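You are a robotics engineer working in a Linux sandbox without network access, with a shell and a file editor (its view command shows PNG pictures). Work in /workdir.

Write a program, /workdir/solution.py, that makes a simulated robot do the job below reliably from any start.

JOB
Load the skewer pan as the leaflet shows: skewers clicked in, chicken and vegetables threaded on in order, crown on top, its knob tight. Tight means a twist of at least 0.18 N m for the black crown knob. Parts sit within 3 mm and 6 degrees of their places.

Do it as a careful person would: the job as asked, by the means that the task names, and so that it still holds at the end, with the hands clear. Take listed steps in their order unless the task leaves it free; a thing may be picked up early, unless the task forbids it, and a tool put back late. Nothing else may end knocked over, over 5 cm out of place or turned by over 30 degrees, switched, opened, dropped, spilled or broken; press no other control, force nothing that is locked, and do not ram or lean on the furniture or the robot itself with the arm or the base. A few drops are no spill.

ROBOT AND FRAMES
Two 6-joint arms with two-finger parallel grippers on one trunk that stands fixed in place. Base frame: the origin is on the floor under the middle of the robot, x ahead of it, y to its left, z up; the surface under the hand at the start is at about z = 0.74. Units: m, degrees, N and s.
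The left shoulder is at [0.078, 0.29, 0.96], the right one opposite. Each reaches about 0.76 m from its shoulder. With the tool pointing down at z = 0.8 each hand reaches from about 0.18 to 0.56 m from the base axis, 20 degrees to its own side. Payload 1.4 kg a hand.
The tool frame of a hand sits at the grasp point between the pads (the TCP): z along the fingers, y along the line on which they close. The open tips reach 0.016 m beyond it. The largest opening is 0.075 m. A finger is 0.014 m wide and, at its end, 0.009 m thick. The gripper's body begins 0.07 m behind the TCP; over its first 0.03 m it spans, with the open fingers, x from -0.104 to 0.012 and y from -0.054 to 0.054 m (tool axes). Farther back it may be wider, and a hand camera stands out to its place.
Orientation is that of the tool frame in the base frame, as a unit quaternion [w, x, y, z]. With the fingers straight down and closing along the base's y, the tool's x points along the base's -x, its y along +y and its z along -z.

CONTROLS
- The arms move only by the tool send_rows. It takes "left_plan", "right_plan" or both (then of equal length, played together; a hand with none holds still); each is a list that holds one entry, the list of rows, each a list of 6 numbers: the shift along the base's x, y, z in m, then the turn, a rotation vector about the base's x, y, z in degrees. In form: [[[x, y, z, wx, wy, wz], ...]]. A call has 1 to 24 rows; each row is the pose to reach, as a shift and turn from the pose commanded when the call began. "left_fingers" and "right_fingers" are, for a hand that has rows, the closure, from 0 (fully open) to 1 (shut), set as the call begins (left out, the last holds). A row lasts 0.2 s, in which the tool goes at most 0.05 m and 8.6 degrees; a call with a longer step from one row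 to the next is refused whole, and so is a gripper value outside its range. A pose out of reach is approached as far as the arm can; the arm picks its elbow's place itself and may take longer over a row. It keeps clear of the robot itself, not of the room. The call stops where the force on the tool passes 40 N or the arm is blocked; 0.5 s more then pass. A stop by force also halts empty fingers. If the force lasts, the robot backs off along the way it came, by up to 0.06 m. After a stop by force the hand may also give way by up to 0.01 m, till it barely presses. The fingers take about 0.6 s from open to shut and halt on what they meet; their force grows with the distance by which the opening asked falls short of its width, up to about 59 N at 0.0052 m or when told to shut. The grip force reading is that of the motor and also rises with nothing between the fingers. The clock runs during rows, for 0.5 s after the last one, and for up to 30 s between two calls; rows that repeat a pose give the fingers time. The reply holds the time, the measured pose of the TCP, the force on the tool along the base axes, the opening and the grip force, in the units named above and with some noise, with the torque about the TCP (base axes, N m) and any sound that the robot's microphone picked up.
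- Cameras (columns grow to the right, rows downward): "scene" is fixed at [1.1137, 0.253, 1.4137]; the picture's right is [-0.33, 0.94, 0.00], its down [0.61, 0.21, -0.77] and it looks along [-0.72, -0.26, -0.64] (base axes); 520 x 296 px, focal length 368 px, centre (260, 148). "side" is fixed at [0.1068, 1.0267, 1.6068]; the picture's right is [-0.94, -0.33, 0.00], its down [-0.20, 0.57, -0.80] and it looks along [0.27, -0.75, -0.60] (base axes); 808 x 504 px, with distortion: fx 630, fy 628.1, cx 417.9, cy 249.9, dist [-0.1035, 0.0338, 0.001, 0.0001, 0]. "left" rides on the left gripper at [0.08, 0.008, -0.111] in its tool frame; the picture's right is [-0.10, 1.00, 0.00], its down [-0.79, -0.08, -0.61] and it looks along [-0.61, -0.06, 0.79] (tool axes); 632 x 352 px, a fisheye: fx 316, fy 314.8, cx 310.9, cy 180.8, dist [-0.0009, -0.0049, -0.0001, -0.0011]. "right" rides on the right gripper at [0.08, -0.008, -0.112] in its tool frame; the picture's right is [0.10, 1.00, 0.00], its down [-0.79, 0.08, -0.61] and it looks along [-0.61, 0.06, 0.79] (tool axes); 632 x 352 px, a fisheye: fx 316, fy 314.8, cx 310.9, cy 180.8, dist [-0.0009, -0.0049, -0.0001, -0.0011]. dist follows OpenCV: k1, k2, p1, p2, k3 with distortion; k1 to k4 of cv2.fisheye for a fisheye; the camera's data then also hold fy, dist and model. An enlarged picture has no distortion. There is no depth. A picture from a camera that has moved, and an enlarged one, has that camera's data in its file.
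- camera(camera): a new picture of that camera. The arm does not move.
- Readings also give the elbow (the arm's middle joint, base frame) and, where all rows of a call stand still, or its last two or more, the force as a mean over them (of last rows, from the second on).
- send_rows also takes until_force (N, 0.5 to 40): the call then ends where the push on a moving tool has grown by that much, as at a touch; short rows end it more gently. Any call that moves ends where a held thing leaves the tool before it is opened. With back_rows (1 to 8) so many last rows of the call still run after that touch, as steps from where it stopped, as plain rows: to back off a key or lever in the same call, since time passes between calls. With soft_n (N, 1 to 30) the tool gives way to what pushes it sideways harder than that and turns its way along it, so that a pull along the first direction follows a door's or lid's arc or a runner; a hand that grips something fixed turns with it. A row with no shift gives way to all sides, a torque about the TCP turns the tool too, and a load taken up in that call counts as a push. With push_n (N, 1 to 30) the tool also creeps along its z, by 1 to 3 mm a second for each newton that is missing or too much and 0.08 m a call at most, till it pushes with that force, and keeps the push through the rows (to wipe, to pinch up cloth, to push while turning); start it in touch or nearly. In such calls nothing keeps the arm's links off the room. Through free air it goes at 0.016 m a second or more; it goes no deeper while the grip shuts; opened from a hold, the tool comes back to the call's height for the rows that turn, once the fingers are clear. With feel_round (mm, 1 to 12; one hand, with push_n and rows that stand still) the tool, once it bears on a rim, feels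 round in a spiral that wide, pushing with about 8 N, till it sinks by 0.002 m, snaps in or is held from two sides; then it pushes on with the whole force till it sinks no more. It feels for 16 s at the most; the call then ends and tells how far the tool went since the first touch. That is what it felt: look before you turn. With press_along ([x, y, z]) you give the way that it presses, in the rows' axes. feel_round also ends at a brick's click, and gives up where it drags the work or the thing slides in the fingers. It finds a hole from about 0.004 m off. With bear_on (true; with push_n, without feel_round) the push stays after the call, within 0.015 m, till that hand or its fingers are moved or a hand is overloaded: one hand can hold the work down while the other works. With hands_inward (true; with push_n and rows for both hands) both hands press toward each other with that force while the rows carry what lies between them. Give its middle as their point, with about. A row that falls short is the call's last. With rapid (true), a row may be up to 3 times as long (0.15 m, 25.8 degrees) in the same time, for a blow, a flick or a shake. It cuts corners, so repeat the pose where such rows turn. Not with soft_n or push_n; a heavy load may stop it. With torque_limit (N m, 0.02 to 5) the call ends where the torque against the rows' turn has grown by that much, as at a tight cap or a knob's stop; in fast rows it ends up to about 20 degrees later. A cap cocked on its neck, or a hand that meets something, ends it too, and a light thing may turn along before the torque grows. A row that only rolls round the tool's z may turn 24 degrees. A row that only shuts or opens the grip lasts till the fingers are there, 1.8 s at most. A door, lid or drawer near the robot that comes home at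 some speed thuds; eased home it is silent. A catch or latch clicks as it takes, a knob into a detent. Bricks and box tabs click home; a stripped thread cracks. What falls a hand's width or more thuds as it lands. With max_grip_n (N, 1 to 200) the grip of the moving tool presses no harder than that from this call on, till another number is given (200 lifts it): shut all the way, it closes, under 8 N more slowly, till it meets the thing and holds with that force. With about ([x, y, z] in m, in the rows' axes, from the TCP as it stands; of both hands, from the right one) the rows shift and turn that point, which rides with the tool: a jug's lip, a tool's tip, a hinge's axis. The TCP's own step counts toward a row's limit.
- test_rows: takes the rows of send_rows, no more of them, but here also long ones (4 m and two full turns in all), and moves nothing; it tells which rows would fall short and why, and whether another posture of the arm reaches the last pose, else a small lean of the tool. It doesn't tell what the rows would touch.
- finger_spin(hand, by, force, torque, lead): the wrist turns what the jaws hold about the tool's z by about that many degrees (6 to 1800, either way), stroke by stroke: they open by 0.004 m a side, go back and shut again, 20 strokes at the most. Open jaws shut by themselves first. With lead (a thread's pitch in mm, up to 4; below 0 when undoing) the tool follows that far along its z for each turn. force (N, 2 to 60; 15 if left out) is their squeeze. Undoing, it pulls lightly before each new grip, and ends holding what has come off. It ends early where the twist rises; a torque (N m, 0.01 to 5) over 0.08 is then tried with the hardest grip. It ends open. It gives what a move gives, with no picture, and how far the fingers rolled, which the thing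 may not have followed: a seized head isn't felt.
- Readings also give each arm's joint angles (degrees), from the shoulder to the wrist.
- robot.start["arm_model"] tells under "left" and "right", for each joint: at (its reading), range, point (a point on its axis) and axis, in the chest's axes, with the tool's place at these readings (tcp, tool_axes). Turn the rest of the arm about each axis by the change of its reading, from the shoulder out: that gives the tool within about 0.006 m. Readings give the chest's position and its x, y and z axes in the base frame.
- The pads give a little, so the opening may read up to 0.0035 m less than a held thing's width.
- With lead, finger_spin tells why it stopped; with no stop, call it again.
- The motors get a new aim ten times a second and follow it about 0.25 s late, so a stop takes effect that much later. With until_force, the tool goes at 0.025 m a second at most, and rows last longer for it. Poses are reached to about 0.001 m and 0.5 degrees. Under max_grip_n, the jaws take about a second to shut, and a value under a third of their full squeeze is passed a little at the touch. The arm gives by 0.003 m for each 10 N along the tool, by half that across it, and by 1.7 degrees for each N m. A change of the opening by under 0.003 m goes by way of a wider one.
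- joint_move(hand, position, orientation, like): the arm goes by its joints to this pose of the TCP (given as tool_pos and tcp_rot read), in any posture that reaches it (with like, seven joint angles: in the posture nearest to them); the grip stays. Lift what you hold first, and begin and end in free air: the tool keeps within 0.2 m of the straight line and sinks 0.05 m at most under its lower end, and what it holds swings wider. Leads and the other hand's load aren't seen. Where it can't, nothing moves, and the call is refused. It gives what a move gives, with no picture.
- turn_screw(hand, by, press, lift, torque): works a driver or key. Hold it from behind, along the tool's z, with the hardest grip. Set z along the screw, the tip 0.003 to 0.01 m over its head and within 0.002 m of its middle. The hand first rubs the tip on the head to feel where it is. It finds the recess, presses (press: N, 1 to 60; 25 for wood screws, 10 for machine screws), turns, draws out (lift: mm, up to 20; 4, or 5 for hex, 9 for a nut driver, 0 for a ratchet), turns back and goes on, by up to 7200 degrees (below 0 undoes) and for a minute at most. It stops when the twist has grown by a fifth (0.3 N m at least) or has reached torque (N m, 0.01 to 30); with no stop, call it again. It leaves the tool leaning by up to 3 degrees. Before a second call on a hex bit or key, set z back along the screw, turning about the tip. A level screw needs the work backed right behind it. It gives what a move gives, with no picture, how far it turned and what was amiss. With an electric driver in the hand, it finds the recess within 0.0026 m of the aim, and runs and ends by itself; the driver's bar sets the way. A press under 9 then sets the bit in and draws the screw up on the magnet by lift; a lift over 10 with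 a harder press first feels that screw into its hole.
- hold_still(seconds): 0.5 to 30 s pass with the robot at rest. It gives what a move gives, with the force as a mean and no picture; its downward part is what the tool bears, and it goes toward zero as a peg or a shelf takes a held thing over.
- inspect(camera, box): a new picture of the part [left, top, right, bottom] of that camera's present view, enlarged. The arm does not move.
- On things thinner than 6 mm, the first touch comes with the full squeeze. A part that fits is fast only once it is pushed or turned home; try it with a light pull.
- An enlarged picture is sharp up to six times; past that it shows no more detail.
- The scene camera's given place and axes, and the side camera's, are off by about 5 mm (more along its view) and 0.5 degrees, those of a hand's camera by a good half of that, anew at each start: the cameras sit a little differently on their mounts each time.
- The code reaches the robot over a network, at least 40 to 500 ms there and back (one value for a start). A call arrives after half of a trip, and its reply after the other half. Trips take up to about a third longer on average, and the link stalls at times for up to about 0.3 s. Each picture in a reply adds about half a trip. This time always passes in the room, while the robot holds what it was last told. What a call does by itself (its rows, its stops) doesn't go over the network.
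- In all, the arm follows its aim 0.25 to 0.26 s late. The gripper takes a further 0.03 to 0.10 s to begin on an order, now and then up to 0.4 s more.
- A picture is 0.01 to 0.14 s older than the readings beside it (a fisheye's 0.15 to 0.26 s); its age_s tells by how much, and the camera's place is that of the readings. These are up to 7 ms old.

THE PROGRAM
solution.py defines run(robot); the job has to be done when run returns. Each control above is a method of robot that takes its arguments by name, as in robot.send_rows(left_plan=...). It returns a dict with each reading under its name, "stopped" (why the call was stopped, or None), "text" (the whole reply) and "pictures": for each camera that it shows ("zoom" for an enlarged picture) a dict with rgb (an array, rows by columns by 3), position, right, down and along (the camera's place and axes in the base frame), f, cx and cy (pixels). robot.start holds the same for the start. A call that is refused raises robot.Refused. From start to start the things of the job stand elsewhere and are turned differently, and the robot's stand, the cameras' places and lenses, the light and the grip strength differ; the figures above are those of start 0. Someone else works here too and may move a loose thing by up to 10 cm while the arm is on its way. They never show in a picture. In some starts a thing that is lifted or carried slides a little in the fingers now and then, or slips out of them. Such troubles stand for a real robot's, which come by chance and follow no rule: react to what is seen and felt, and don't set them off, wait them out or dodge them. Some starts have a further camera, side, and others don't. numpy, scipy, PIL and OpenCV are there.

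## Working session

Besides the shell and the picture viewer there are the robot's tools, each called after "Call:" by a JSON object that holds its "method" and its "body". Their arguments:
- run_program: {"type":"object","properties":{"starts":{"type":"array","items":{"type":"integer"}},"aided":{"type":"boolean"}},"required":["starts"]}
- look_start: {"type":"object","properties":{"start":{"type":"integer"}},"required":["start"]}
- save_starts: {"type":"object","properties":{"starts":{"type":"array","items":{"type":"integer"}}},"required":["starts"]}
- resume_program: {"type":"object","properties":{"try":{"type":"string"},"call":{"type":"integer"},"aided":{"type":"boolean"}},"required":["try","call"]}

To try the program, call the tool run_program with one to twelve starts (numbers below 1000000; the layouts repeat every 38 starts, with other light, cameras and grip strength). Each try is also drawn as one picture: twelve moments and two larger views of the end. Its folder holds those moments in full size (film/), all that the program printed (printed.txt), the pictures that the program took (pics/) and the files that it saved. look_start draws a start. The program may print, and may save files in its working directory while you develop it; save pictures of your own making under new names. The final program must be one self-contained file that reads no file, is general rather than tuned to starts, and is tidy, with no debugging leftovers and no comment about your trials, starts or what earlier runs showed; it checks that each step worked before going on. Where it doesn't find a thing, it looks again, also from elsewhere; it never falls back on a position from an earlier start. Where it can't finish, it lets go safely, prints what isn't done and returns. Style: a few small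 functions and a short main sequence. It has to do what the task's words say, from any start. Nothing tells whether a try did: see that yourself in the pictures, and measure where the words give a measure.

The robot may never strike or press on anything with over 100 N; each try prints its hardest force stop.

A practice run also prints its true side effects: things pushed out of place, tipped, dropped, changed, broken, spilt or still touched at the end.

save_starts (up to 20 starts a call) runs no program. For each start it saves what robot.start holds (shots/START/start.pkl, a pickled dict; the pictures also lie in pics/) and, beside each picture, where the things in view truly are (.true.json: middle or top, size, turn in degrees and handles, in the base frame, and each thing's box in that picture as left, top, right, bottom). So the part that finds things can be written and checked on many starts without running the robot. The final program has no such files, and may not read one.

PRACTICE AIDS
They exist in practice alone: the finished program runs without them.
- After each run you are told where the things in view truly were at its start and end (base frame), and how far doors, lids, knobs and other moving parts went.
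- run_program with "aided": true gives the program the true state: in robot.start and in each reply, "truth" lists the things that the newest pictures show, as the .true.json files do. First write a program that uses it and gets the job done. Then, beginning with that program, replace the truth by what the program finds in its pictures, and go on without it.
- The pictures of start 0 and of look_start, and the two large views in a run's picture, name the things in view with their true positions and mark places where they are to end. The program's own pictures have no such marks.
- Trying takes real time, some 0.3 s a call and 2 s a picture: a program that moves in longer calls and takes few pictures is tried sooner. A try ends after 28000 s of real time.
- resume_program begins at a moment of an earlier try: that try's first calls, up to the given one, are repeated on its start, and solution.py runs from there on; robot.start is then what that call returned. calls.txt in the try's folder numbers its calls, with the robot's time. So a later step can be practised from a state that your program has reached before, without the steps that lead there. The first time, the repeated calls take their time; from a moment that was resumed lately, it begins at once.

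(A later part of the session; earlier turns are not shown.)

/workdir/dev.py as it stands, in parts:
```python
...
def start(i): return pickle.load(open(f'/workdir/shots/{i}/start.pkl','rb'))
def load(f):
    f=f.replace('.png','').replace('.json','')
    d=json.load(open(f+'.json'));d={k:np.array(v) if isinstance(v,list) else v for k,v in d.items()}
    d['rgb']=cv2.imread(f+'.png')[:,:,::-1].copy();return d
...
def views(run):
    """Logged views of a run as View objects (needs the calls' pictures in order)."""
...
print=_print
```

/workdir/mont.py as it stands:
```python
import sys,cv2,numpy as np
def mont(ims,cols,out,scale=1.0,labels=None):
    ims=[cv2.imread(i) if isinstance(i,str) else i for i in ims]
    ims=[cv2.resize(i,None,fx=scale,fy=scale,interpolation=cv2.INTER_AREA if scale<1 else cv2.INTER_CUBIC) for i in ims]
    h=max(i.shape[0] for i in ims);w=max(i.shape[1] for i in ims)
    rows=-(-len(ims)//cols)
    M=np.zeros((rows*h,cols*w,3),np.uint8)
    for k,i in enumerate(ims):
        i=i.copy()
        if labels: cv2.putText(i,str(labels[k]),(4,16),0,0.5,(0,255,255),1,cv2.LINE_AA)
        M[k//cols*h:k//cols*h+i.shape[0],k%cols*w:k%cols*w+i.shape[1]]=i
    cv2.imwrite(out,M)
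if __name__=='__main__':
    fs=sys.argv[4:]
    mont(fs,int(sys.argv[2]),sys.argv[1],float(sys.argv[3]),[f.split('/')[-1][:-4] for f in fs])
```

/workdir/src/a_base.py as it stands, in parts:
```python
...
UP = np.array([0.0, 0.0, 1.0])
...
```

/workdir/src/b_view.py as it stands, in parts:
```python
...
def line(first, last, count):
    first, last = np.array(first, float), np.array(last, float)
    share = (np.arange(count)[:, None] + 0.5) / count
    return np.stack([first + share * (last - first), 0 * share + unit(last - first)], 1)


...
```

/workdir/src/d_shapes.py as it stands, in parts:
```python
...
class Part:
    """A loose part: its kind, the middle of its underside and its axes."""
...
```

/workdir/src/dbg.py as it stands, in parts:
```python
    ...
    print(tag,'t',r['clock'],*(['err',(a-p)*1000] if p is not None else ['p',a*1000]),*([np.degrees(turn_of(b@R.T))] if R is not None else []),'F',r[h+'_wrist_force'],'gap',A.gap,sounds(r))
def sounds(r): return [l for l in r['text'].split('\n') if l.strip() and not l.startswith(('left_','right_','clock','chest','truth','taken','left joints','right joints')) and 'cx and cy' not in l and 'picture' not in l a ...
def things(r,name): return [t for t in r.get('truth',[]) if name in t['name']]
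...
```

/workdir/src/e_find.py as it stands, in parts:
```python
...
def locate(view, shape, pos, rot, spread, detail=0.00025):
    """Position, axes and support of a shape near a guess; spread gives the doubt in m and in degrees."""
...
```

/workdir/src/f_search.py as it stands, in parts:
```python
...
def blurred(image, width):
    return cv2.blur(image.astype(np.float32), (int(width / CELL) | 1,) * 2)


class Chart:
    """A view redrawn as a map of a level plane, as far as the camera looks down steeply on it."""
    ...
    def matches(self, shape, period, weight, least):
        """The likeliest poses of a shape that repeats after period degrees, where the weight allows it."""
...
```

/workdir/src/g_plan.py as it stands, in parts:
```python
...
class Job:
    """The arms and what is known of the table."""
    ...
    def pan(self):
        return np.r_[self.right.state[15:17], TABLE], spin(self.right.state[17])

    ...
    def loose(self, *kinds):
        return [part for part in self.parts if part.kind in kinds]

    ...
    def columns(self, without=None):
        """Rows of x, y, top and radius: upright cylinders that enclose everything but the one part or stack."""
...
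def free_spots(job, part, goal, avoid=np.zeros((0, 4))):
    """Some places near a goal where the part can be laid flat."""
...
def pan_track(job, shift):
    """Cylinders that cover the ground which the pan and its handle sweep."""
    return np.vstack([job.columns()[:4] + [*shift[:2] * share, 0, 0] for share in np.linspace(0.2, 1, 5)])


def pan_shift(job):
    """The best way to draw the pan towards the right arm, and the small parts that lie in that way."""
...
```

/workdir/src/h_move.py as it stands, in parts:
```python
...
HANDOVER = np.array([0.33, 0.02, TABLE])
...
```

Call:
{"method": "run_program", "body": {"starts": [0,24], "aided": true}}

```text
start 0: the program crashed; ended at 1868 s after 942 calls; force stops 1, the hardest at 40 N; side effects: none; picture: runs/026_start0/film.png
truly, at the start (base frame, m): skewer pan middle [0.551, -0.165, 0.821], turned -97.0 degrees; squash round middle [0.5, 0.166, 0.761], turned -84.0 degrees; chicken chunk middle [0.444, 0.419, 0.751], turned -33.0 degrees; courgette round middle [0.292, 0.334, 0.757], turned 111.0 degrees; carrot round middle [0.559, 0.088, 0.751], turned -105.0 degrees; courgette round middle [0.441, 0.076, 0.761], turned 95.0 degrees; chicken chunk middle [0.634, 0.079, 0.751], turned 67.0 degrees; courgette round middle [0.299, 0.163, 0.758], turned 1.0 degrees; squash round middle [0.385, 0.182, 0.761], turned -118.0 degrees; carrot round middle [0.511, 0.236, 0.761], turned -61.0 degrees; chicken chunk middle [0.479, 0.359, 0.761], turned -90.0 degrees; carrot round middle [0.28, 0.022, 0.751], turned 40.0 degrees; squash round middle [0.355, 0.007, 0.751], turned -80.0 degrees; three-armed crown middle [0.347, -0.294, 0.749], turned -76.0 degrees; steel skewer middle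 [0.325, -0.064, 0.823], turned -72.0 degrees; steel skewer middle [0.339, -0.107, 0.823], turned -72.0 degrees
truly, at the end (base frame, m): skewer pan middle [0.551, -0.165, 0.821], turned -97.0 degrees; squash round middle [0.517, -0.181, 0.85], turned -112.0 degrees; chicken chunk middle [0.518, -0.18, 0.806], turned -35.0 degrees; courgette round middle [0.616, -0.14, 0.828], turned -52.0 degrees; carrot round middle [0.518, -0.182, 0.828], turned -122.0 degrees; courgette round middle [0.518, -0.181, 0.784], turned 82.0 degrees; chicken chunk middle [0.553, 0.229, 0.759], turned -24.0 degrees; courgette round middle [0.531, -0.075, 0.806], turned -82.0 degrees; squash round middle [0.53, -0.074, 0.828], turned -100.0 degrees; carrot round middle [0.514, 0.239, 0.761], turned -60.0 degrees; chicken chunk middle [0.531, -0.074, 0.784], turned 9.0 degrees; carrot round middle [0.616, -0.139, 0.806], turned -24.0 degrees; squash round middle [0.616, -0.139, 0.784], turned -169.0 degrees; three-armed crown middle [0.347, -0.294, 0.749], turned -76.0 degrees; steel skewer middle [0.518, -0.181, 0.823], turned -130.0 degrees; steel skewer middle [0.531, -0.074, 0.823], turned -155.0 degrees
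Traceback (most recent call last):
  File "solution.py", line 1396, in run
    step(job,thread,k)
    ~~~~^^^^^^^^^^^^^^
  File "solution.py", line 1380, in step
    try: return f(job,*a)
                ~^^^^^^^^
  File "solution.py", line 1272, in thread
    rot = fetch(job, kind, seat() + UP * (entry - 0.04), TABLE + 0.195, index)
  File "solution.py", line 1244, in fetch
    raise Trouble("no %s is found within reach" % kind)
<run_path>.Trouble: no chicken is found within reach

start 24: the program crashed; ended at 525 s after 144 calls; force stops 0; side effects: none; picture: runs/026_start24/film.png
truly, at the start (base frame, m): skewer pan middle [0.462, -0.258, 0.821], turned -79.0 degrees; squash round middle [0.423, 0.157, 0.761], turned 145.0 degrees; chicken chunk middle [0.154, 0.129, 0.751], turned -54.0 degrees; courgette round middle [0.609, 0.185, 0.751], turned 38.0 degrees; carrot round middle [0.319, 0.143, 0.761], turned -65.0 degrees; courgette round middle [0.528, 0.29, 0.751], turned 30.0 degrees; chicken chunk middle [0.207, 0.314, 0.751], turned 121.0 degrees; courgette round middle [0.517, 0.042, 0.751], turned 54.0 degrees; squash round middle [0.31, 0.223, 0.761], turned 40.0 degrees; carrot round middle [0.367, 0.082, 0.761], turned -48.0 degrees; chicken chunk middle [0.235, 0.168, 0.761], turned 121.0 degrees; carrot round middle [0.179, -0.075, 0.751], turned 14.0 degrees; squash round middle [0.567, -0.056, 0.751], turned 119.0 degrees; three-armed crown middle [0.238, -0.412, 0.749], turned -86.0 degrees; steel skewer middle [0.285, -0.108, 0.823], turned -82.0 degrees; steel skewer middle [0.291, -0.152, 0.823], turned -82.0 degrees
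truly, at the end (base frame, m): skewer pan middle [0.462, -0.258, 0.821], turned -79.0 degrees; squash round middle [0.423, 0.157, 0.761], turned 145.0 degrees; chicken chunk middle [0.154, 0.129, 0.751], turned -54.0 degrees; courgette round middle [0.609, 0.185, 0.751], turned 38.0 degrees; carrot round middle [0.319, 0.143, 0.761], turned -65.0 degrees; courgette round middle [0.528, 0.29, 0.751], turned 30.0 degrees; chicken chunk middle [0.207, 0.314, 0.751], turned 121.0 degrees; courgette round middle [0.517, 0.042, 0.751], turned 54.0 degrees; squash round middle [0.31, 0.223, 0.761], turned 40.0 degrees; carrot round middle [0.367, 0.082, 0.761], turned -48.0 degrees; chicken chunk middle [0.235, 0.168, 0.761], turned 121.0 degrees; carrot round middle [0.179, -0.075, 0.751], turned 14.0 degrees; squash round middle [0.567, -0.056, 0.751], turned 119.0 degrees; three-armed crown middle [0.449, -0.21, 0.884], turned 24.0 degrees; steel skewer middle [0.285, -0.108, 0.823], turned -82.0 degrees; steel skewer middle [0.291, -0.152, 0.823], turned -82.0 degrees
Traceback (most recent call last):
  File "solution.py", line 1415, in run
    park(A)
    ~~~~^^^
  File "solution.py", line 946, in park
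    travel(arm, pos, attitude(outward, 0))
    ~~~~~~^^^^^^^^^^^^^^^^^^^^^^^^^^^^^^^^
  File "solution.py", line 939, in travel
    arm.swing(raised(arm, *arm.pose(), height), raised(arm, pos, rot, height), end)
              ~~~~~~^^^^^^^^^^^^^^^^^^^^^^^^^^
  File "solution.py", line 930, in raised
    raise Trouble("the %s arm does not reach over %s" % (arm.side, np.round(pos, 2)))
<run_path>.Trouble: the right arm does not reach over [ 0.4 -0.2  1.0]
```

```bash
cd /workdir; grep -v "peaks\|tint\|^  \[" runs/026_start24/log.txt | cut -c1-420
```

```text
PARTS 18 ['crow 0.70 t0 17', 'knob 0.66 t0 [ 265.0 -304.0]', 'cour 0.86 t1 4', 'squa 0.81 t4 12', 'squa 0.93 t1 4', 'carr 0.77 t3 7', 'carr 0.86 t3 4', 'bloc 0.95 t0 [ 295.0 -151.0]', 'skew 0.82 t1 44', 'skew 0.87 t0 3', 'skew 0.92 t0 3', 'cour 0.83 t7 7', 'chic 0.70 t8 3', 'carr 0.81 t2 4', 'squa 0.76 t3 6', 'chic 0.67 t0 4', 'cour 0.79 t1 6', 'chic 0.75 t1 7']
plan crown [(10, -80)]
  grasp t 122.2 err [-1.6 -0.7  2.3] [-0.4  0.1 -0.0] F [0.6, 0.6, 5.7] gap 0.0492 []
  lifted t 126.2 p [ 215.9 -411.2  800.5] F [0.9, 1.3, -6.0] gap 0.0236 []
plan deliver [(10, 46)]
  hold t 136.4 off [ 0.4  1.6 11.2] tilt [ 0.3 -0.5] in hand [ 3.2 -0.6 25.6] F [10.7, 0.8, 2.6] gap 0.0236
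  hold t 137.9 off [-0.8 -0.2  5.5] tilt [0.4 0.1] in hand [ 3.1 -0.5 25.6] F [10.8, 1.0, 1.0] gap 0.0236
  hold t 140.4 off [  0.5  -0.1 -14.7] tilt [-0.2 -0.0] in hand [ 3.0 -0.4 25.8] F [8.8, 0.9, 1.3] gap 0.0236
  hold t 142.1 off [-1.1 -0.5  0.2] tilt [0.3 0.2] in hand [ 2.9 -0.4 25.6] F [0.6, 0.3, 8.1] gap 0.0236
[{'name': 'three-armed crown', 'centre': [0.445, -0.214, 0.884], 'size': [0.126, 0.111, 0.018], 'yaw': 41.0, 'tilt': 0, 'foot_top_z': [0.875, 0.893]}]
plan knob [(0, -46)]
  grasp t 156.3 err [0.1 0.2 0.4] [-0.2  0.1  0.0] F [0.7, -1.2, 4.8] gap 0.0556 []
  lifted t 160.3 p [ 263.0 -303.3  800.9] F [0.3, 0.3, -5.5] gap 0.0315 []
plan deliver [(-1, 71)]
  hold t 168.9 off [ 0.5  1.4 22.5] tilt [0.1 0.6] in hand [-0.8 -0.3 24.6] F [1.8, -0.7, 3.6] gap 0.0315
  hold t 170.5 off [ 0.5 -1.1 14.6] tilt [0.2 0.7] in hand [-0.7 -0.4 24.5] F [12.3, 3.6, 1.9] gap 0.0315
  hold t 172.2 off [ 1.4 -0.5 14.4] tilt [0.6 0.5] in hand [-0.5 -0.5 24.4] F [8.0, 3.9, 1.7] gap 0.0315
  hold t 173.6 off [-0.2 -0.7 13.3] tilt [1.2 0.6] in hand [-0.3 -0.5 24.2] F [12.8, 4.2, 3.0] gap 0.0315
  hold t 175.6 off [-0.3 -1.7 10.2] tilt [-0.1  0.4] in hand [-0.3 -0.4 24.1] F [11.3, 3.3, 6.3] gap 0.0315
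   SOUND 129 ['fingers rolled: 99.0', 'strokes: 3']
spin t 244.1 p [ 458.4 -224.5  919.4] F [2.0, -0.2, 2.2] gap 0.0751 ['fingers rolled: 99.0', 'strokes: 3']
[] -79.0
   SOUND 132 ['fingers rolled: 3.0', 'strokes: 3']
spin t 313.8 p [ 455.5 -227.7  893.7] F [-1.7, -0.6, 2.7] gap 0.0744 ['fingers rolled: 3.0', 'strokes: 3']
[] -79.0
   SOUND 135 ['fingers rolled: 3.0', 'strokes: 3']
spin t 384.9 p [ 450.7 -230.7  880.5] F [-0.3, -0.9, 3.5] gap 0.075 ['fingers rolled: 3.0', 'strokes: 3']
[] -79.0
   SOUND 138 ['fingers rolled: 3.0', 'strokes: 3']
spin t 455.6 p [ 446.9 -232.2  871.9] F [-1.1, -0.7, 3.0] gap 0.0746 ['fingers rolled: 3.0', 'strokes: 3']
[] -79.0
   SOUND 141 ['fingers rolled: 3.0', 'strokes: 3']
spin t 522.8 p [ 446.6 -235.7  865.1] F [3.5, 0.3, 2.1] gap 0.0746 ['fingers rolled: 3.0', 'strokes: 3']
[] -79.0
```

```bash
cd /workdir; grep "plan\|TROUB\|PARTS\|SOUND\|seated\|drop\|drag" runs/026_start0/log.txt | sed 's/ t [0-9.]* p .* F / F /' | cut -c1-330
```

```text
PARTS 18 ['cour 0.86 t3 24', 'squa 0.81 t0 25', 'squa 0.85 t0 30', 'carr 0.80 t3 33', 'chic 0.80 t3 39', 'bloc 0.87 t0 [ 341.0 -120.0]', 'skew 0.76 t0 58', 'skew 0.71 t0 14', 'skew 0.77 t0 14', 'carr 0.76 t5 26', 'crow 0.72 t0 27', 'squa 0.77 t4 4', 'knob 0.65 t0 [ 456.0 -267.0]', 'chic 0.85 t1 10', 'cour 0.80 t17 9', 'carr 0.88
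plan skewer [(30, 85)]
TROUBLE the skewer is not where it was
PARTS 18 ['crow 0.76 t0 14', 'carr 0.85 t0 13', 'bloc 1.00 t0 [ 345.0 -110.0]', 'skew 0.89 t0 50', 'skew 0.94 t0 6', 'skew 0.96 t0 7', 'knob 0.65 t0 [ 476.0 -269.0]', 'squa 0.85 t4 8', 'cour 0.74 t14 10', 'squa 0.95 t2 11', 'carr 0.93 t5 13', 'chic 0.86 t5 11', 'chic 0.85 t2 15', 'squa 0.88 t1 8', 'cour 0.87 t0 9', 'cour 0.74 t2
plan skewer [(30, 101)]
plan deliver [(30, 16)]
   SOUND 196 ['heard: snap']
plan skewer [(30, 109)]
plan deliver [(31, 26)]
   SOUND 225 ['heard: snap']
plan skewer [(10, 41)]
plan deliver [(10, -16)]
   SOUND 250 ['heard: snap']
plan courgette [(15, 44)]
plan deliver [(15, 29)]
  drop 0.041 F [0.0, 1.2, 2.7] gap 0.0417 []
  seated True [0.4 1.0 0.6] courgette F [-0.3, 0.7, 0.0] gap 0.0579 []
plan squash [(35, 90)]
plan deliver [(35, 1)]
  drop 0.065 F [15.5, 6.0, 1.1] gap 0.0484 []
  seated True [0.8 1.4 1.4] squash F [-0.4, 0.8, 1.3] gap 0.0643 []
plan pass left[ 0.4 -0.0  0.7] [(35, -22), (35, -40)]
   SOUND 316 ['heard: thud', 'stopped in row 9 (left hand): the held thing left the tool; the commanded pose is now the measured one']
TROUBLE the left arm was stopped: stopped in row 9 (left hand): the held thing left the tool; the commanded pose is now the measured one
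PARTS 12 ['knob 0.61 t0 [ 475.0 -265.0]', 'squa 0.79 t1 11', 'carr 0.83 t4 11', 'bloc 0.95 t0 [ 347.0 -111.0]', 'crow 0.66 t0 11', 'carr 0.69 t6 1', 'chic 0.91 t1 10', 'chic 0.87 t5 13', 'cour 0.74 t18 10', 'cour 0.72 t23 12', 'squa 0.71 t1 10', 'carr 0.88 t1 11']
plan pass left[0.4 0.0 0.7] [(10, -23), (10, 31)]
plan chicken [(20, 32)]
plan deliver [(22, 71)]
  drop 0.056 F [15.9, 5.2, 1.8] gap 0.0389 []
  seated True [ 1.2 -2.0  0.0] chicken F [-12.3, -4.1, -1.3] gap 0.0545 []
plan pass left[0.4 0.0 0.7] [(10, 16), (10, 31)]
plan chicken [(10, 48)]
plan deliver [(12, 30)]
  drop 0.022 F [11.9, 4.7, 1.2] gap 0.0393 []
  seated True [0.4 0.4 1.6] chicken F [-10.0, -3.5, -1.1] gap 0.0553 []
plan carrot [(35, 71)]
plan deliver [(35, 1)]
  drop 0.043 F [13.7, 5.8, 1.5] gap 0.0332 []
  seated True [-1.6 -0.1  0.9] carrot F [-11.9, -3.4, -0.5] gap 0.0483 []
plan pass left[0.4 0.0 0.7] [(10, -29), (10, -89)]
plan courgette [(20, 47)]
plan deliver [(20, 25)]
  drop 0.040 F [11.5, 5.8, 1.0] gap 0.0432 []
  seated True [0.7 0.5 0.2] courgette F [1.2, -0.4, 0.2] gap 0.059 []
plan carrot [(35, 37)]
plan deliver [(35, 14)]
  drop 0.006 F [0.0, -0.6, 4.3] gap 0.0331 []
  seated True [ 1.0 -0.3  1.4] chicken F [-8.2, -3.0, -1.4] gap 0.049 []
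plan pass left[0.4 0.0 0.7] [(10, 22), (10, -89)]
plan courgette [(35, 62)]
plan deliver [(35, 1)]
  drop 0.024 F [14.5, 6.1, -0.1] gap 0.0412 []
  seated True [ 0.6 -0.2  0.1] courgette F [0.6, 1.4, 3.1] gap 0.0571 []
plan squash [(25, 55)]
plan deliver [(25, 71)]
  drop 0.015 F [14.9, 4.2, 1.8] gap 0.0483 []
  seated True [-0.3  0.4  1.2] squash F [1.4, 0.4, 3.1] gap 0.0643 []
plan squash [(40, 46)]
   SOUND 650 ['stops so far: 1, the hardest at 40 N', 'stopped in row 3 (right hand): the force on the tool passed its limit at 40 N (the readings are from after the stop); the commanded pose is now the measured one']
TROUBLE the right arm was stopped: stopped in row 3 (right hand): the force on the tool passed its limit at 40 N (the readings are from after the stop); the commanded pose is now the measured one
   SOUND 651 ['stops so far: 1, the hardest at 40 N']
   SOUND 652 ['stops so far: 1, the hardest at 40 N']
   SOUND 654 ['stops so far: 1, the hardest at 40 N']
   SOUND 656 ['stops so far: 1, the hardest at 40 N']
   SOUND 658 ['stops so far: 1, the hardest at 40 N']
   SOUND 660 ['stops so far: 1, the hardest at 40 N']
   SOUND 662 ['stops so far: 1, the hardest at 40 N']
   SOUND 664 ['stops so far: 1, the hardest at 40 N']
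   SOUND 670 ['stops so far: 1, the hardest at 40 N']
   SOUND 682 ['stops so far: 1, the hardest at 40 N']
   SOUND 691 ['stops so far: 1, the hardest at 40 N']
   SOUND 695 ['stops so far: 1, the hardest at 40 N']
   SOUND 696 ['stops so far: 1, the hardest at 40 N']
   SOUND 705 ['stops so far: 1, the hardest at 40 N']
   SOUND 706 ['stops so far: 1, the hardest at 40 N']
   SOUND 707 ['stops so far: 1, the hardest at 40 N']
   SOUND 709 ['stops so far: 1, the hardest at 40 N']
   SOUND 711 ['stops so far: 1, the hardest at 40 N']
   SOUND 713 ['stops so far: 1, the hardest at 40 N']
   SOUND 718 ['stops so far: 1, the hardest at 40 N']
   SOUND 725 ['stops so far: 1, the hardest at 40 N']
   SOUND 727 ['stops so far: 1, the hardest at 40 N']
   SOUND 730 ['stops so far: 1, the hardest at 40 N']
   SOUND 731 ['stops so far: 1, the hardest at 40 N']
PARTS 5 ['crow 0.71 t0 12', 'squa 0.77 t2 12', 'bloc 0.91 t0 [ 347.0 -108.0]', 'knob 0.59 t0 [ 475.0 -267.0]', 'carr 0.93 t3 14']
plan squash [(40, 46)]
   SOUND 738 ['stops so far: 1, the hardest at 40 N']
   SOUND 739 ['stops so far: 1, the hardest at 40 N']
   SOUND 740 ['stops so far: 1, the hardest at 40 N']
   SOUND 742 ['stops so far: 1, the hardest at 40 N']
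   SOUND 743 ['stops so far: 1, the hardest at 40 N']
   SOUND 745 ['stops so far: 1, the hardest at 40 N']
   SOUND 746 ['stops so far: 1, the hardest at 40 N']
plan deliver [(39, 14)]
   SOUND 747 ['stops so far: 1, the hardest at 40 N']
   SOUND 749 ['stops so far: 1, the hardest at 40 N']
   SOUND 751 ['stops so far: 1, the hardest at 40 N']
   SOUND 753 ['stops so far: 1, the hardest at 40 N']
   SOUND 755 ['stops so far: 1, the hardest at 40 N']
  drop 0.005 F [-0.1, 1.2, 2.8] gap 0.0468 ['stops so far: 1, the hardest at 40 N']
   SOUND 757 ['stops so far: 1, the hardest at 40 N']
   SOUND 758 ['stops so far: 1, the hardest at 40 N']
   SOUND 759 ['stops so far: 1, the hardest at 40 N']
  seated True [0.8 0.4 1.2] squash F [0.7, 0.3, 3.6] gap 0.063 ['stops so far: 1, the hardest at 40 N']
   SOUND 761 ['stops so far: 1, the hardest at 40 N']
TROUBLE no chicken is found within reach
   SOUND 763 ['stops so far: 1, the hardest at 40 N']
   SOUND 764 ['stops so far: 1, the hardest at 40 N']
   SOUND 766 ['stops so far: 1, the hardest at 40 N']
   SOUND 768 ['stops so far: 1, the hardest at 40 N']
   SOUND 770 ['stops so far: 1, the hardest at 40 N']
   SOUND 772 ['stops so far: 1, the hardest at 40 N']
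   SOUND 773 ['stops so far: 1, the hardest at 40 N']
   SOUND 775 ['stops so far: 1, the hardest at 40 N']
   SOUND 777 ['stops so far: 1, the hardest at 40 N']
   SOUND 779 ['stops so far: 1, the hardest at 40 N']
   SOUND 781 ['stops so far: 1, the hardest at 40 N']
   SOUND 783 ['stops so far: 1, the hardest at 40 N']
   SOUND 785 ['stops so far: 1, the hardest at 40 N']
   SOUND 790 ['stops so far: 1, the hardest at 40 N']
   SOUND 799 ['stops so far: 1, the hardest at 40 N']
   SOUND 808 ['stops so far: 1, the hardest at 40 N']
   SOUND 810 ['stops so far: 1, the hardest at 40 N']
   SOUND 811 ['stops so far: 1, the hardest at 40 N']
   SOUND 818 ['stops so far: 1, the hardest at 40 N']
   SOUND 819 ['stops so far: 1, the hardest at 40 N']
   SOUND 820 ['stops so far: 1, the hardest at 40 N']
   SOUND 822 ['stops so far: 1, the hardest at 40 N']
   SOUND 824 ['stops so far: 1, the hardest at 40 N']
   SOUND 826 ['stops so far: 1, the hardest at 40 N']
   SOUND 829 ['stops so far: 1, the hardest at 40 N']
   SOUND 836 ['stops so far: 1, the hardest at 40 N']
   SOUND 841 ['stops so far: 1, the hardest at 40 N']
   SOUND 843 ['stops so far: 1, the hardest at 40 N']
   SOUND 844 ['stops so far: 1, the hardest at 40 N']
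PARTS 4 ['crow 0.79 t0 12', 'bloc 1.00 t0 [ 345.0 -110.0]', 'knob 0.64 t0 [ 478.0 -264.0]', 'carr 0.83 t1 13']
TROUBLE no chicken is found within reach
   SOUND 847 ['stops so far: 1, the hardest at 40 N']
   SOUND 848 ['stops so far: 1, the hardest at 40 N']
   SOUND 850 ['stops so far: 1, the hardest at 40 N']
   SOUND 852 ['stops so far: 1, the hardest at 40 N']
   SOUND 854 ['stops so far: 1, the hardest at 40 N']
   SOUND 856 ['stops so far: 1, the hardest at 40 N']
   SOUND 857 ['stops so far: 1, the hardest at 40 N']
   SOUND 859 ['stops so far: 1, the hardest at 40 N']
   SOUND 861 ['stops so far: 1, the hardest at 40 N']
   SOUND 863 ['stops so far: 1, the hardest at 40 N']
   SOUND 865 ['stops so far: 1, the hardest at 40 N']
   SOUND 867 ['stops so far: 1, the hardest at 40 N']
   SOUND 869 ['stops so far: 1, the hardest at 40 N']
   SOUND 873 ['stops so far: 1, the hardest at 40 N']
   SOUND 884 ['stops so far: 1, the hardest at 40 N']
   SOUND 894 ['stops so far: 1, the hardest at 40 N']
   SOUND 900 ['stops so far: 1, the hardest at 40 N']
   SOUND 901 ['stops so far: 1, the hardest at 40 N']
   SOUND 911 ['stops so far: 1, the hardest at 40 N']
   SOUND 912 ['stops so far: 1, the hardest at 40 N']
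   SOUND 913 ['stops so far: 1, the hardest at 40 N']
   SOUND 915 ['stops so far: 1, the hardest at 40 N']
   SOUND 917 ['stops so far: 1, the hardest at 40 N']
   SOUND 919 ['stops so far: 1, the hardest at 40 N']
   SOUND 925 ['stops so far: 1, the hardest at 40 N']
   SOUND 927 ['stops so far: 1, the hardest at 40 N']
   SOUND 932 ['stops so far: 1, the hardest at 40 N']
   SOUND 934 ['stops so far: 1, the hardest at 40 N']
   SOUND 935 ['stops so far: 1, the hardest at 40 N']
PARTS 4 ['knob 0.55 t0 [ 474.0 -265.0]', 'bloc 0.97 t0 [ 345.0 -110.0]', 'crow 0.62 t0 12', 'carr 0.77 t5 9']
TROUBLE no chicken is found within reach
```

```bash
cd /workdir; sed -i "s/'chest','truth','taken',/'chest','truth','taken','stops so far',/" src/dbg.py; sed -n '125,134p' runs/026_start24/calls.txt | cut -c1-200; ls runs/026_start24/pics | tail -24 | tr '\n' ' '; grep "spot\|\] pan" runs/026_start0/log.txt | head -12; grep -n -B8 "passed its limit" runs/026_start0/log.txt | head -12 | cut -c1-200; sed -n '646,651p' runs/026_start0/calls.txt | cut -c1-150
```

```text
125 173.6 s send_rows
126 173.7 s inspect
127 175.6 s send_rows
128 175.6 s inspect
129 244.1 s finger_spin
130 244.2 s inspect
131 244.2 s camera
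132 313.8 s finger_spin
133 313.9 s inspect
134 314.0 s camera
146_zoom.json 146_zoom.png 149_zoom.json 149_zoom.png 152_zoom.json 152_zoom.png 153_scene.json 153_scene.png 156_zoom.json 156_zoom.png 157_scene.json 157_scene.png 160_zoom.json 160_zoom.png 161_scene.json 161_scene.png 164_zoom.json 164_zoom.png 165_scene.json 165_scene.png 168_zoom.json 168_zoom.png 169_scene.json 169_scene.png   [1] spot 0.46 [ 550.9 -132.7  743.1] [ -5.0  -1.0 -87.8]
  [2] pan 0.53 [ 552.7 -128.4  748.0] [  2.3  -0.6 -86.7]
  [3] pan 0.42 [ 555.7 -135.0  742.8] [  0.0   0.1 -86.5]
  [4] pan 0.39 [ 545.3 -136.6  735.3] [ -0.6   0.8 -88.6]
  [5] pan 0.25 [ 550.2 -151.6  725.8] [ -0.7   0.2 -89.7]
  [6] pan 0.26 [ 551.9 -144.4  740.0] [  0.2  -0.5 -89.7]
  [7] pan 0.30 [ 544.8 -145.3  732.5] [ -0.9   0.5 -89.7]
  [42] pan 0.44 [ 561.7 -118.9  742.1] [  2.5   0.9 -89.3]
  [43] pan 0.41 [ 558.2 -138.9  742.0] [  0.3  -0.3 -90.1]
  [44] pan 0.39 [ 548.8 -146.5  740.6] [ -0.1  -0.0 -91.4]
  [73] spot 0.71 [ 558.7 -159.9  740.5] [ -1.6  -0.7 -98.4]
  [74] pan 0.57 [ 558.1 -160.1  740.6] [  0.1  -0.1 -97.8]
789-  [509] squash 0.85 [534.4 -74.2 817.4] [0.3 0.2 0.0]
790-  [510] face 0.73 [534.4 -74.5 817.7] [0.5 0.1 0.0]
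791-  tint [ 9.5 38.3 24.2 83.6] {'cou': 8.6, 'squ': 1.7, 'chi': 11.6, 'car': 6.3}
792-  seated True [-0.3  0.4  1.2] squash t 1296.9 p [532.7 -75.0 846.9] F [1.4, 0.4, 3.1] gap 0.0643 []
793-[('skewer pan', [0.551, -0.165, 0.821], 0), ('chicken chunk', [0.518, -0.18, 0.806], 0), ('courgette round', [0.616, -0.14, 0.828], 0), ('carrot round', [0.518, -0.182, 0.828], 0), ('courgette rou
794-plan squash [(40, 46)]
795-  [511] squash 0.96 [513.7 169.1 751.9] [ 0.9 -0.7  0.0]
796-  [512] face 0.98 [513.4 168.8 752.2] [ 0.9 -0.4  0.0]
797:   SOUND 650 ['stops so far: 1, the hardest at 40 N', 'stopped in row 3 (right hand): the force on the tool passed its limit at 40 N (the readings are from after the stop); the commanded pose is n
798:TROUBLE the right arm was stopped: stopped in row 3 (right hand): the force on the tool passed its limit at 40 N (the readings are from after the stop); the commanded pose is now the measured one
646 1302.1 s camera
647 1307.7 s send_rows
648 1308.0 s inspect
649 1312.1 s send_rows
650 1313.9 s send_rows
651 1316.6 s send_rows
```

```bash
cd /workdir; python mont.py pics/m.png 4 .6 $(ls runs/026_start24/t*.jpg | tail -2) $(ls runs/026_start24/pics/*zoom*.png | tail -5 | head -2) runs/026_start0/t00[1-4]*.jpg
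```

```text
(no output)
```

View /workdir/pics/m.png

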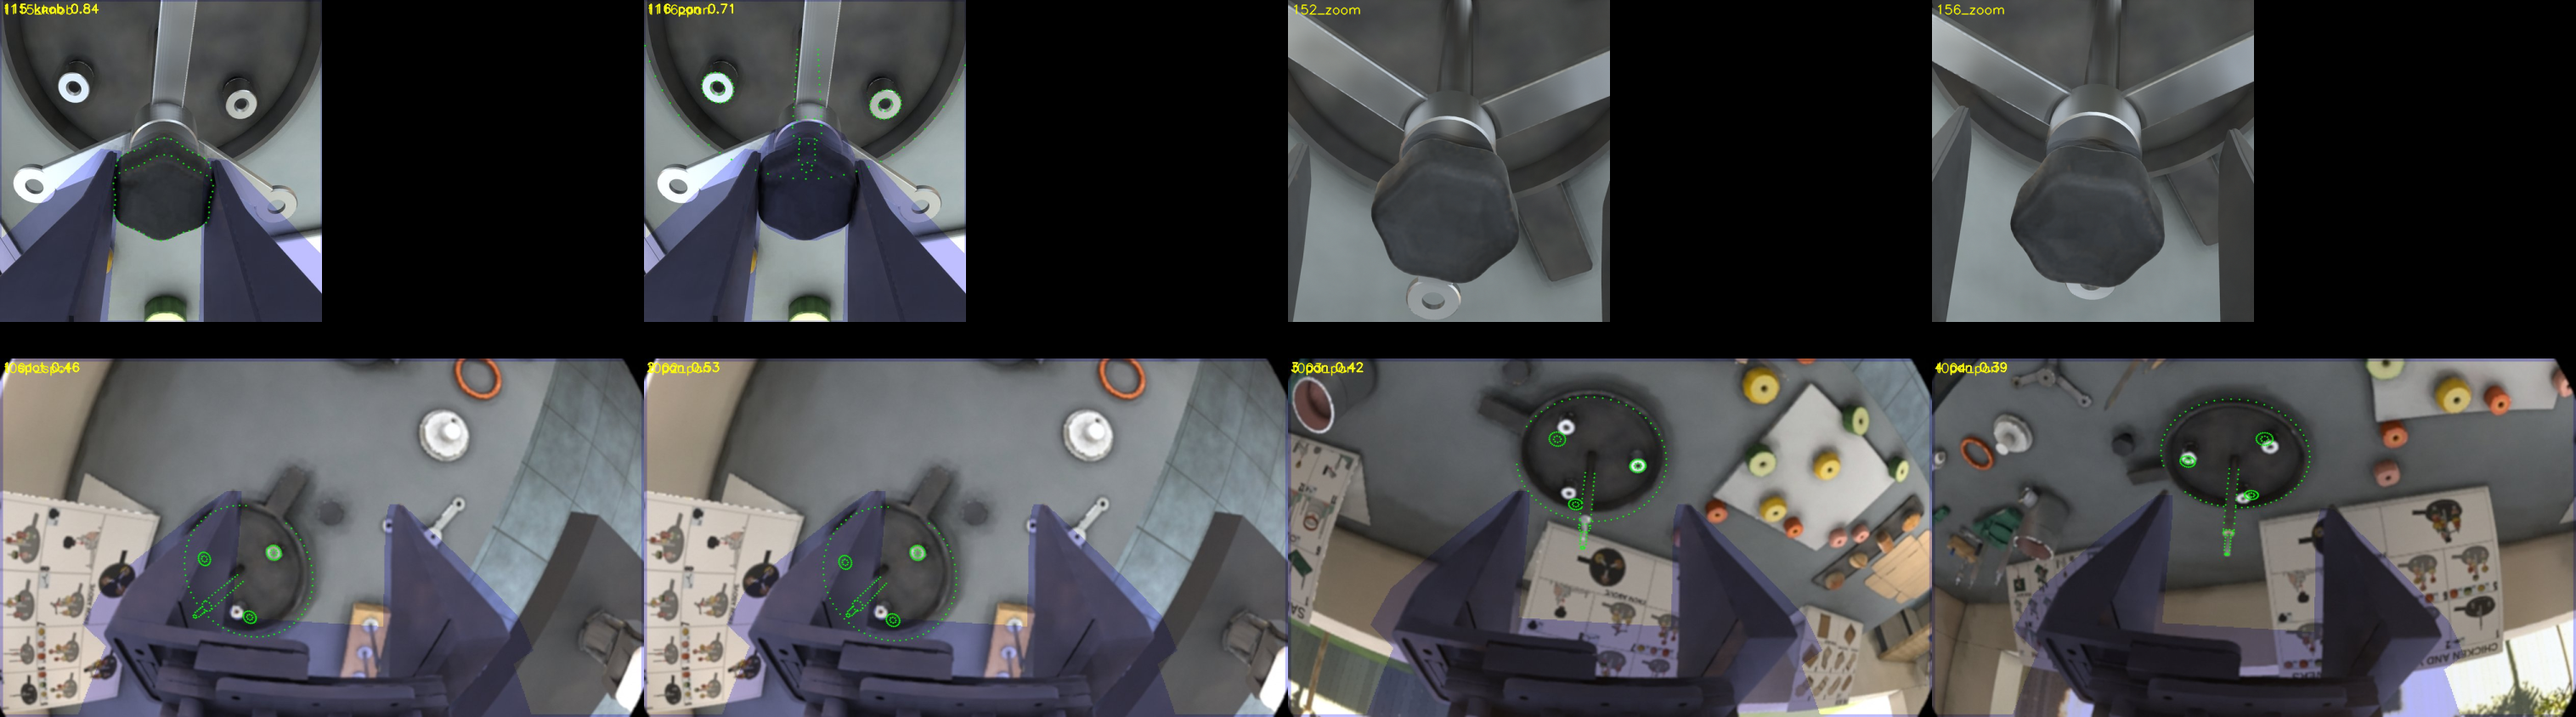

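```bash
cd /workdir; cat >> dev.py <<'E'
def runjob(run,n=1):
    d=pickle.load(open(f'/workdir/runs/{run}/survey{n}.pkl','rb'));i=int(run.split('start')[1])%38
    st=start(i);st['arm_model'],st['chest position']=_M;job=Job(types.SimpleNamespace(start=st))
    job.parts=[Part(*p[:3]) for p in d['parts']];job.bare,job.bright=d['bare'],d['bright'];job.left.state,job.right.state=d['states']
    job.places=[job.pan()[0][:2]]+[p.pos[:2] for p in job.parts];return job
def drawjob(job,extra=[]):
    im=np.full((400,640,3),90,np.uint8);px=lambda p:(int(320-p[1]*500),int(440-p[0]*500))
    for p in job.bare: cv2.circle(im,px(p),1,(0,200,0),-1)
    for p in job.bright: cv2.circle(im,px(p),0,(255,255,255),-1)
    for c in job.columns(): cv2.circle(im,px(c),int(c[3]*500),(0,255,255),1)
    for c in extra: cv2.circle(im,px(c),int(c[3]*500) if len(c)>3 else 4,(255,0,255),1)
    return im
E
python - <<'E'
from dev import *
ims=[]
for run,n in ('026_start0',1),('026_start0',2),('025_start2',1),('025_start15',1):
    job=runjob(run,n);sh,bl=pan_shift(job);print(sh,[b.kind for b in bl])
    ims.append(drawjob(job,list(pan_track(job,sh)[-4:])+free_spots(job,job.loose('carrot')[0],HANDOVER)))
mont(ims,2,'pics/m.png')
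L=pickle.load(open('runs/026_start0/views.pkl','rb'));print([l['q'] for l in L if l['n']==648])
E
grep "spot" -A6 runs/026_start0/log.txt | grep "spot\|\] pan" | awk '{printf "%s %s, ",$2,$3}'
```

```text
[0.00 0.00 0.00] []
[0.00 0.00 0.00] []
[0.00 0.00 0.00] []
[-0.03 -0.01 -0.00] []
[array([47.11, 60.42, 56.18, 23.44, 90.57,  0.46])]
spot 0.46, pan 0.53, pan 0.42, pan 0.39, pan 0.25, pan 0.26, pan 0.30, spot 0.71, pan 0.57, pan 0.16, pan 0.62, pan 0.49, pan 0.40, pan 0.51, spot 0.31, spot 0.30, spot 0.60, pan 0.51, pan 0.52, pan 0.60, pan 0.57, pan 0.54, pan 0.54, spot 0.49, pan 0.44, pan 0.46, pan 0.50, spot 0.03, spot 0.11, spot 0.35, spot 0.61, pan 0.44, pan 0.64, pan 0.53, spot 0.39, spot 0.17, spot 0.63, pan 0.54, pan 0.55, pan 0.59, 
```

View /workdir/pics/m.png

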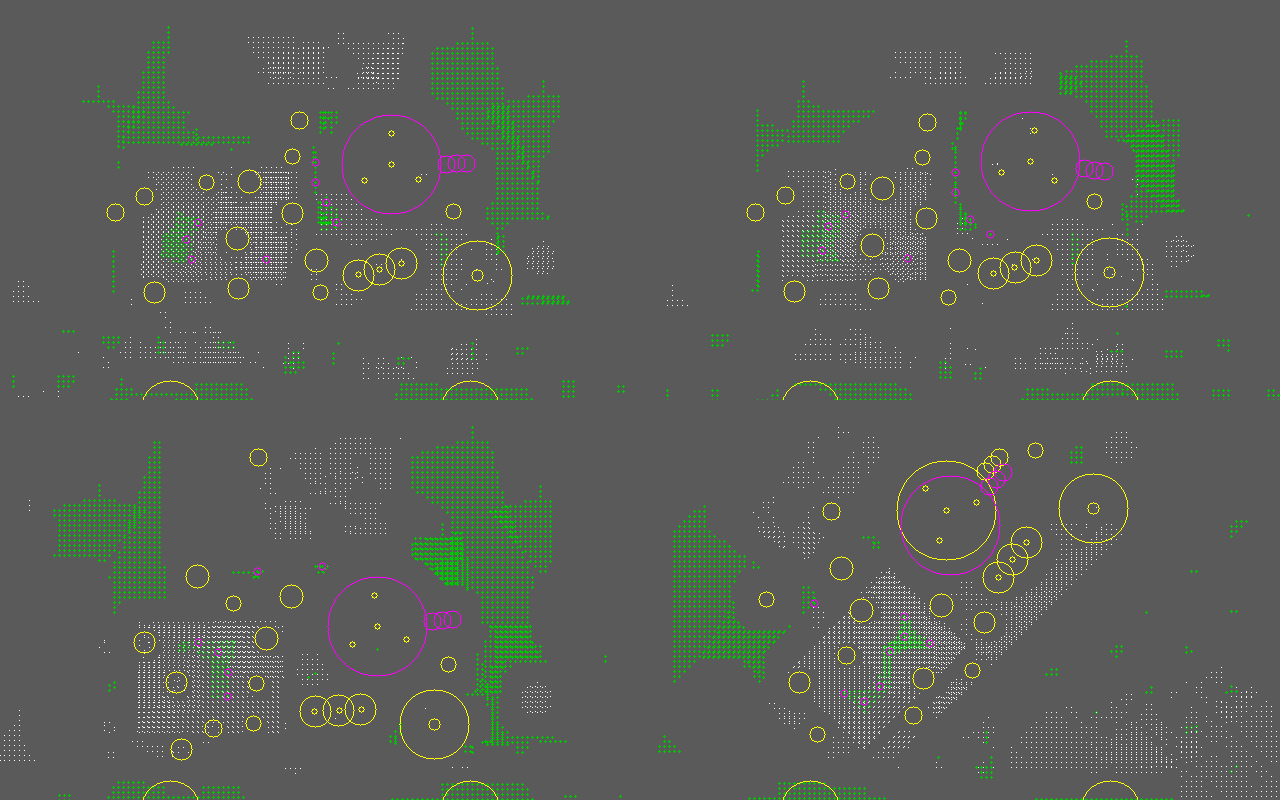

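```bash
cd /workdir; python - <<'E'
from dev import *
def rect(a,b):
    c=np.array([[1, 1, 0], [-1, 1, 0], [-1, -1, 0], [1, -1, 0]]) * [a,b,0] + UP*.01
    return lambda eye:np.vstack([line(c[k - 1], c[k], 20) for k in range(4)])
ims=[]
for run in '025_start2','025_start15','025_start24':
    V=[v for v in views(run) if not v.log['zoom']][-5:]
    for v in V:
        ch=Chart(v,.01);sh=rect(.11,.15)
        for p,r in ch.matches(sh,180,1.5*blurred((ch.light>1.15)*ch.clear,.1),.2)[:1]:
            best=max((locate(v,rect(a,b),p,r,[.005,.005,.001,.5,.5,3])[2],a,b) for a in (.1,.105,.11,.115,.12) for b in (.14,.145,.15,.155,.16));print(best,p)
E
```

```text
  peaks pan [([0.29, 0.35], 0.39), ([0.33, 0.32], 0.37), ([0.32, 0.42], 0.33)]
(np.float32(0.72471064), 0.12, 0.155) [0.29 0.35 0.74]
  peaks pan [([0.29, 0.18], 0.55), ([0.33, 0.22], 0.48), ([0.29, 0.15], 0.44)]
(np.float32(0.75949365), 0.12, 0.15) [0.29 0.18 0.74]
  peaks pan [([0.33, 0.22], 0.57), ([0.26, 0.22], 0.42), ([0.29, 0.18], 0.37)]
(np.float32(0.7194556), 0.115, 0.16) [0.33 0.22 0.74]
  peaks pan [([0.32, 0.32], 0.31), ([0.29, 0.36], 0.3), ([0.29, 0.27], 0.29)]
(np.float32(0.65), 0.1, 0.15) [0.32 0.32 0.74]
  peaks pan [([0.28, 0.19], 0.48), ([0.28, 0.15], 0.36), ([0.69, 0.07], 0.34)]
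(np.float32(0.8504335), 0.12, 0.155) [0.28 0.19 0.74]
  peaks pan [([0.73, 0.31], 0.35), ([0.37, 0.17], 0.33), ([0.69, 0.25], 0.3)]
(np.float32(0.66019356), 0.12, 0.15) [0.73 0.31 0.74]
  peaks pan [([0.36, 0.17], 0.54), ([0.32, 0.13], 0.47), ([0.36, 0.22], 0.33)]
(np.float32(0.61691594), 0.115, 0.16) [0.36 0.17 0.74]
  peaks pan [([0.36, 0.17], 0.66), ([0.32, 0.13], 0.45), ([0.36, 0.12], 0.39)]
(np.float32(0.74647886), 0.115, 0.15) [0.36 0.17 0.74]
  peaks pan [([0.03, 0.54], 0.19), ([0.08, 0.6], 0.18), ([0.03, 0.48], 0.18)]
  peaks pan [([0.31, 0.13], 0.45), ([0.37, 0.13], 0.4), ([0.34, 0.15], 0.32)]
(np.float32(0.64069337), 0.1, 0.15) [0.31 0.13 0.74]
  peaks pan [([0.41, 0.32], 0.3), ([0.31, 0.51], 0.29), ([0.35, 0.48], 0.27)]
(np.float32(0.44425914), 0.12, 0.145) [0.41 0.32 0.74]
  peaks pan [([0.33, 0.12], 0.48), ([0.29, 0.08], 0.46), ([0.29, 0.16], 0.46)]
(np.float32(0.9410164), 0.115, 0.15) [0.33 0.12 0.74]
  peaks pan [([0.32, 0.12], 0.54), ([0.3, 0.25], 0.4), ([0.32, 0.21], 0.37)]
(np.float32(0.72), 0.115, 0.16) [0.32 0.12 0.74]
  peaks pan [([0.3, 0.58], 0.35), ([0.26, 0.52], 0.29), ([0.3, 0.52], 0.28)]
(np.float32(0.72066617), 0.12, 0.145) [0.30 0.58 0.74]
  peaks pan [([0.32, 0.11], 0.48), ([0.3, 0.07], 0.44), ([0.36, 0.07], 0.4)]
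(np.float32(0.974132), 0.115, 0.15) [0.32 0.11 0.74]
```

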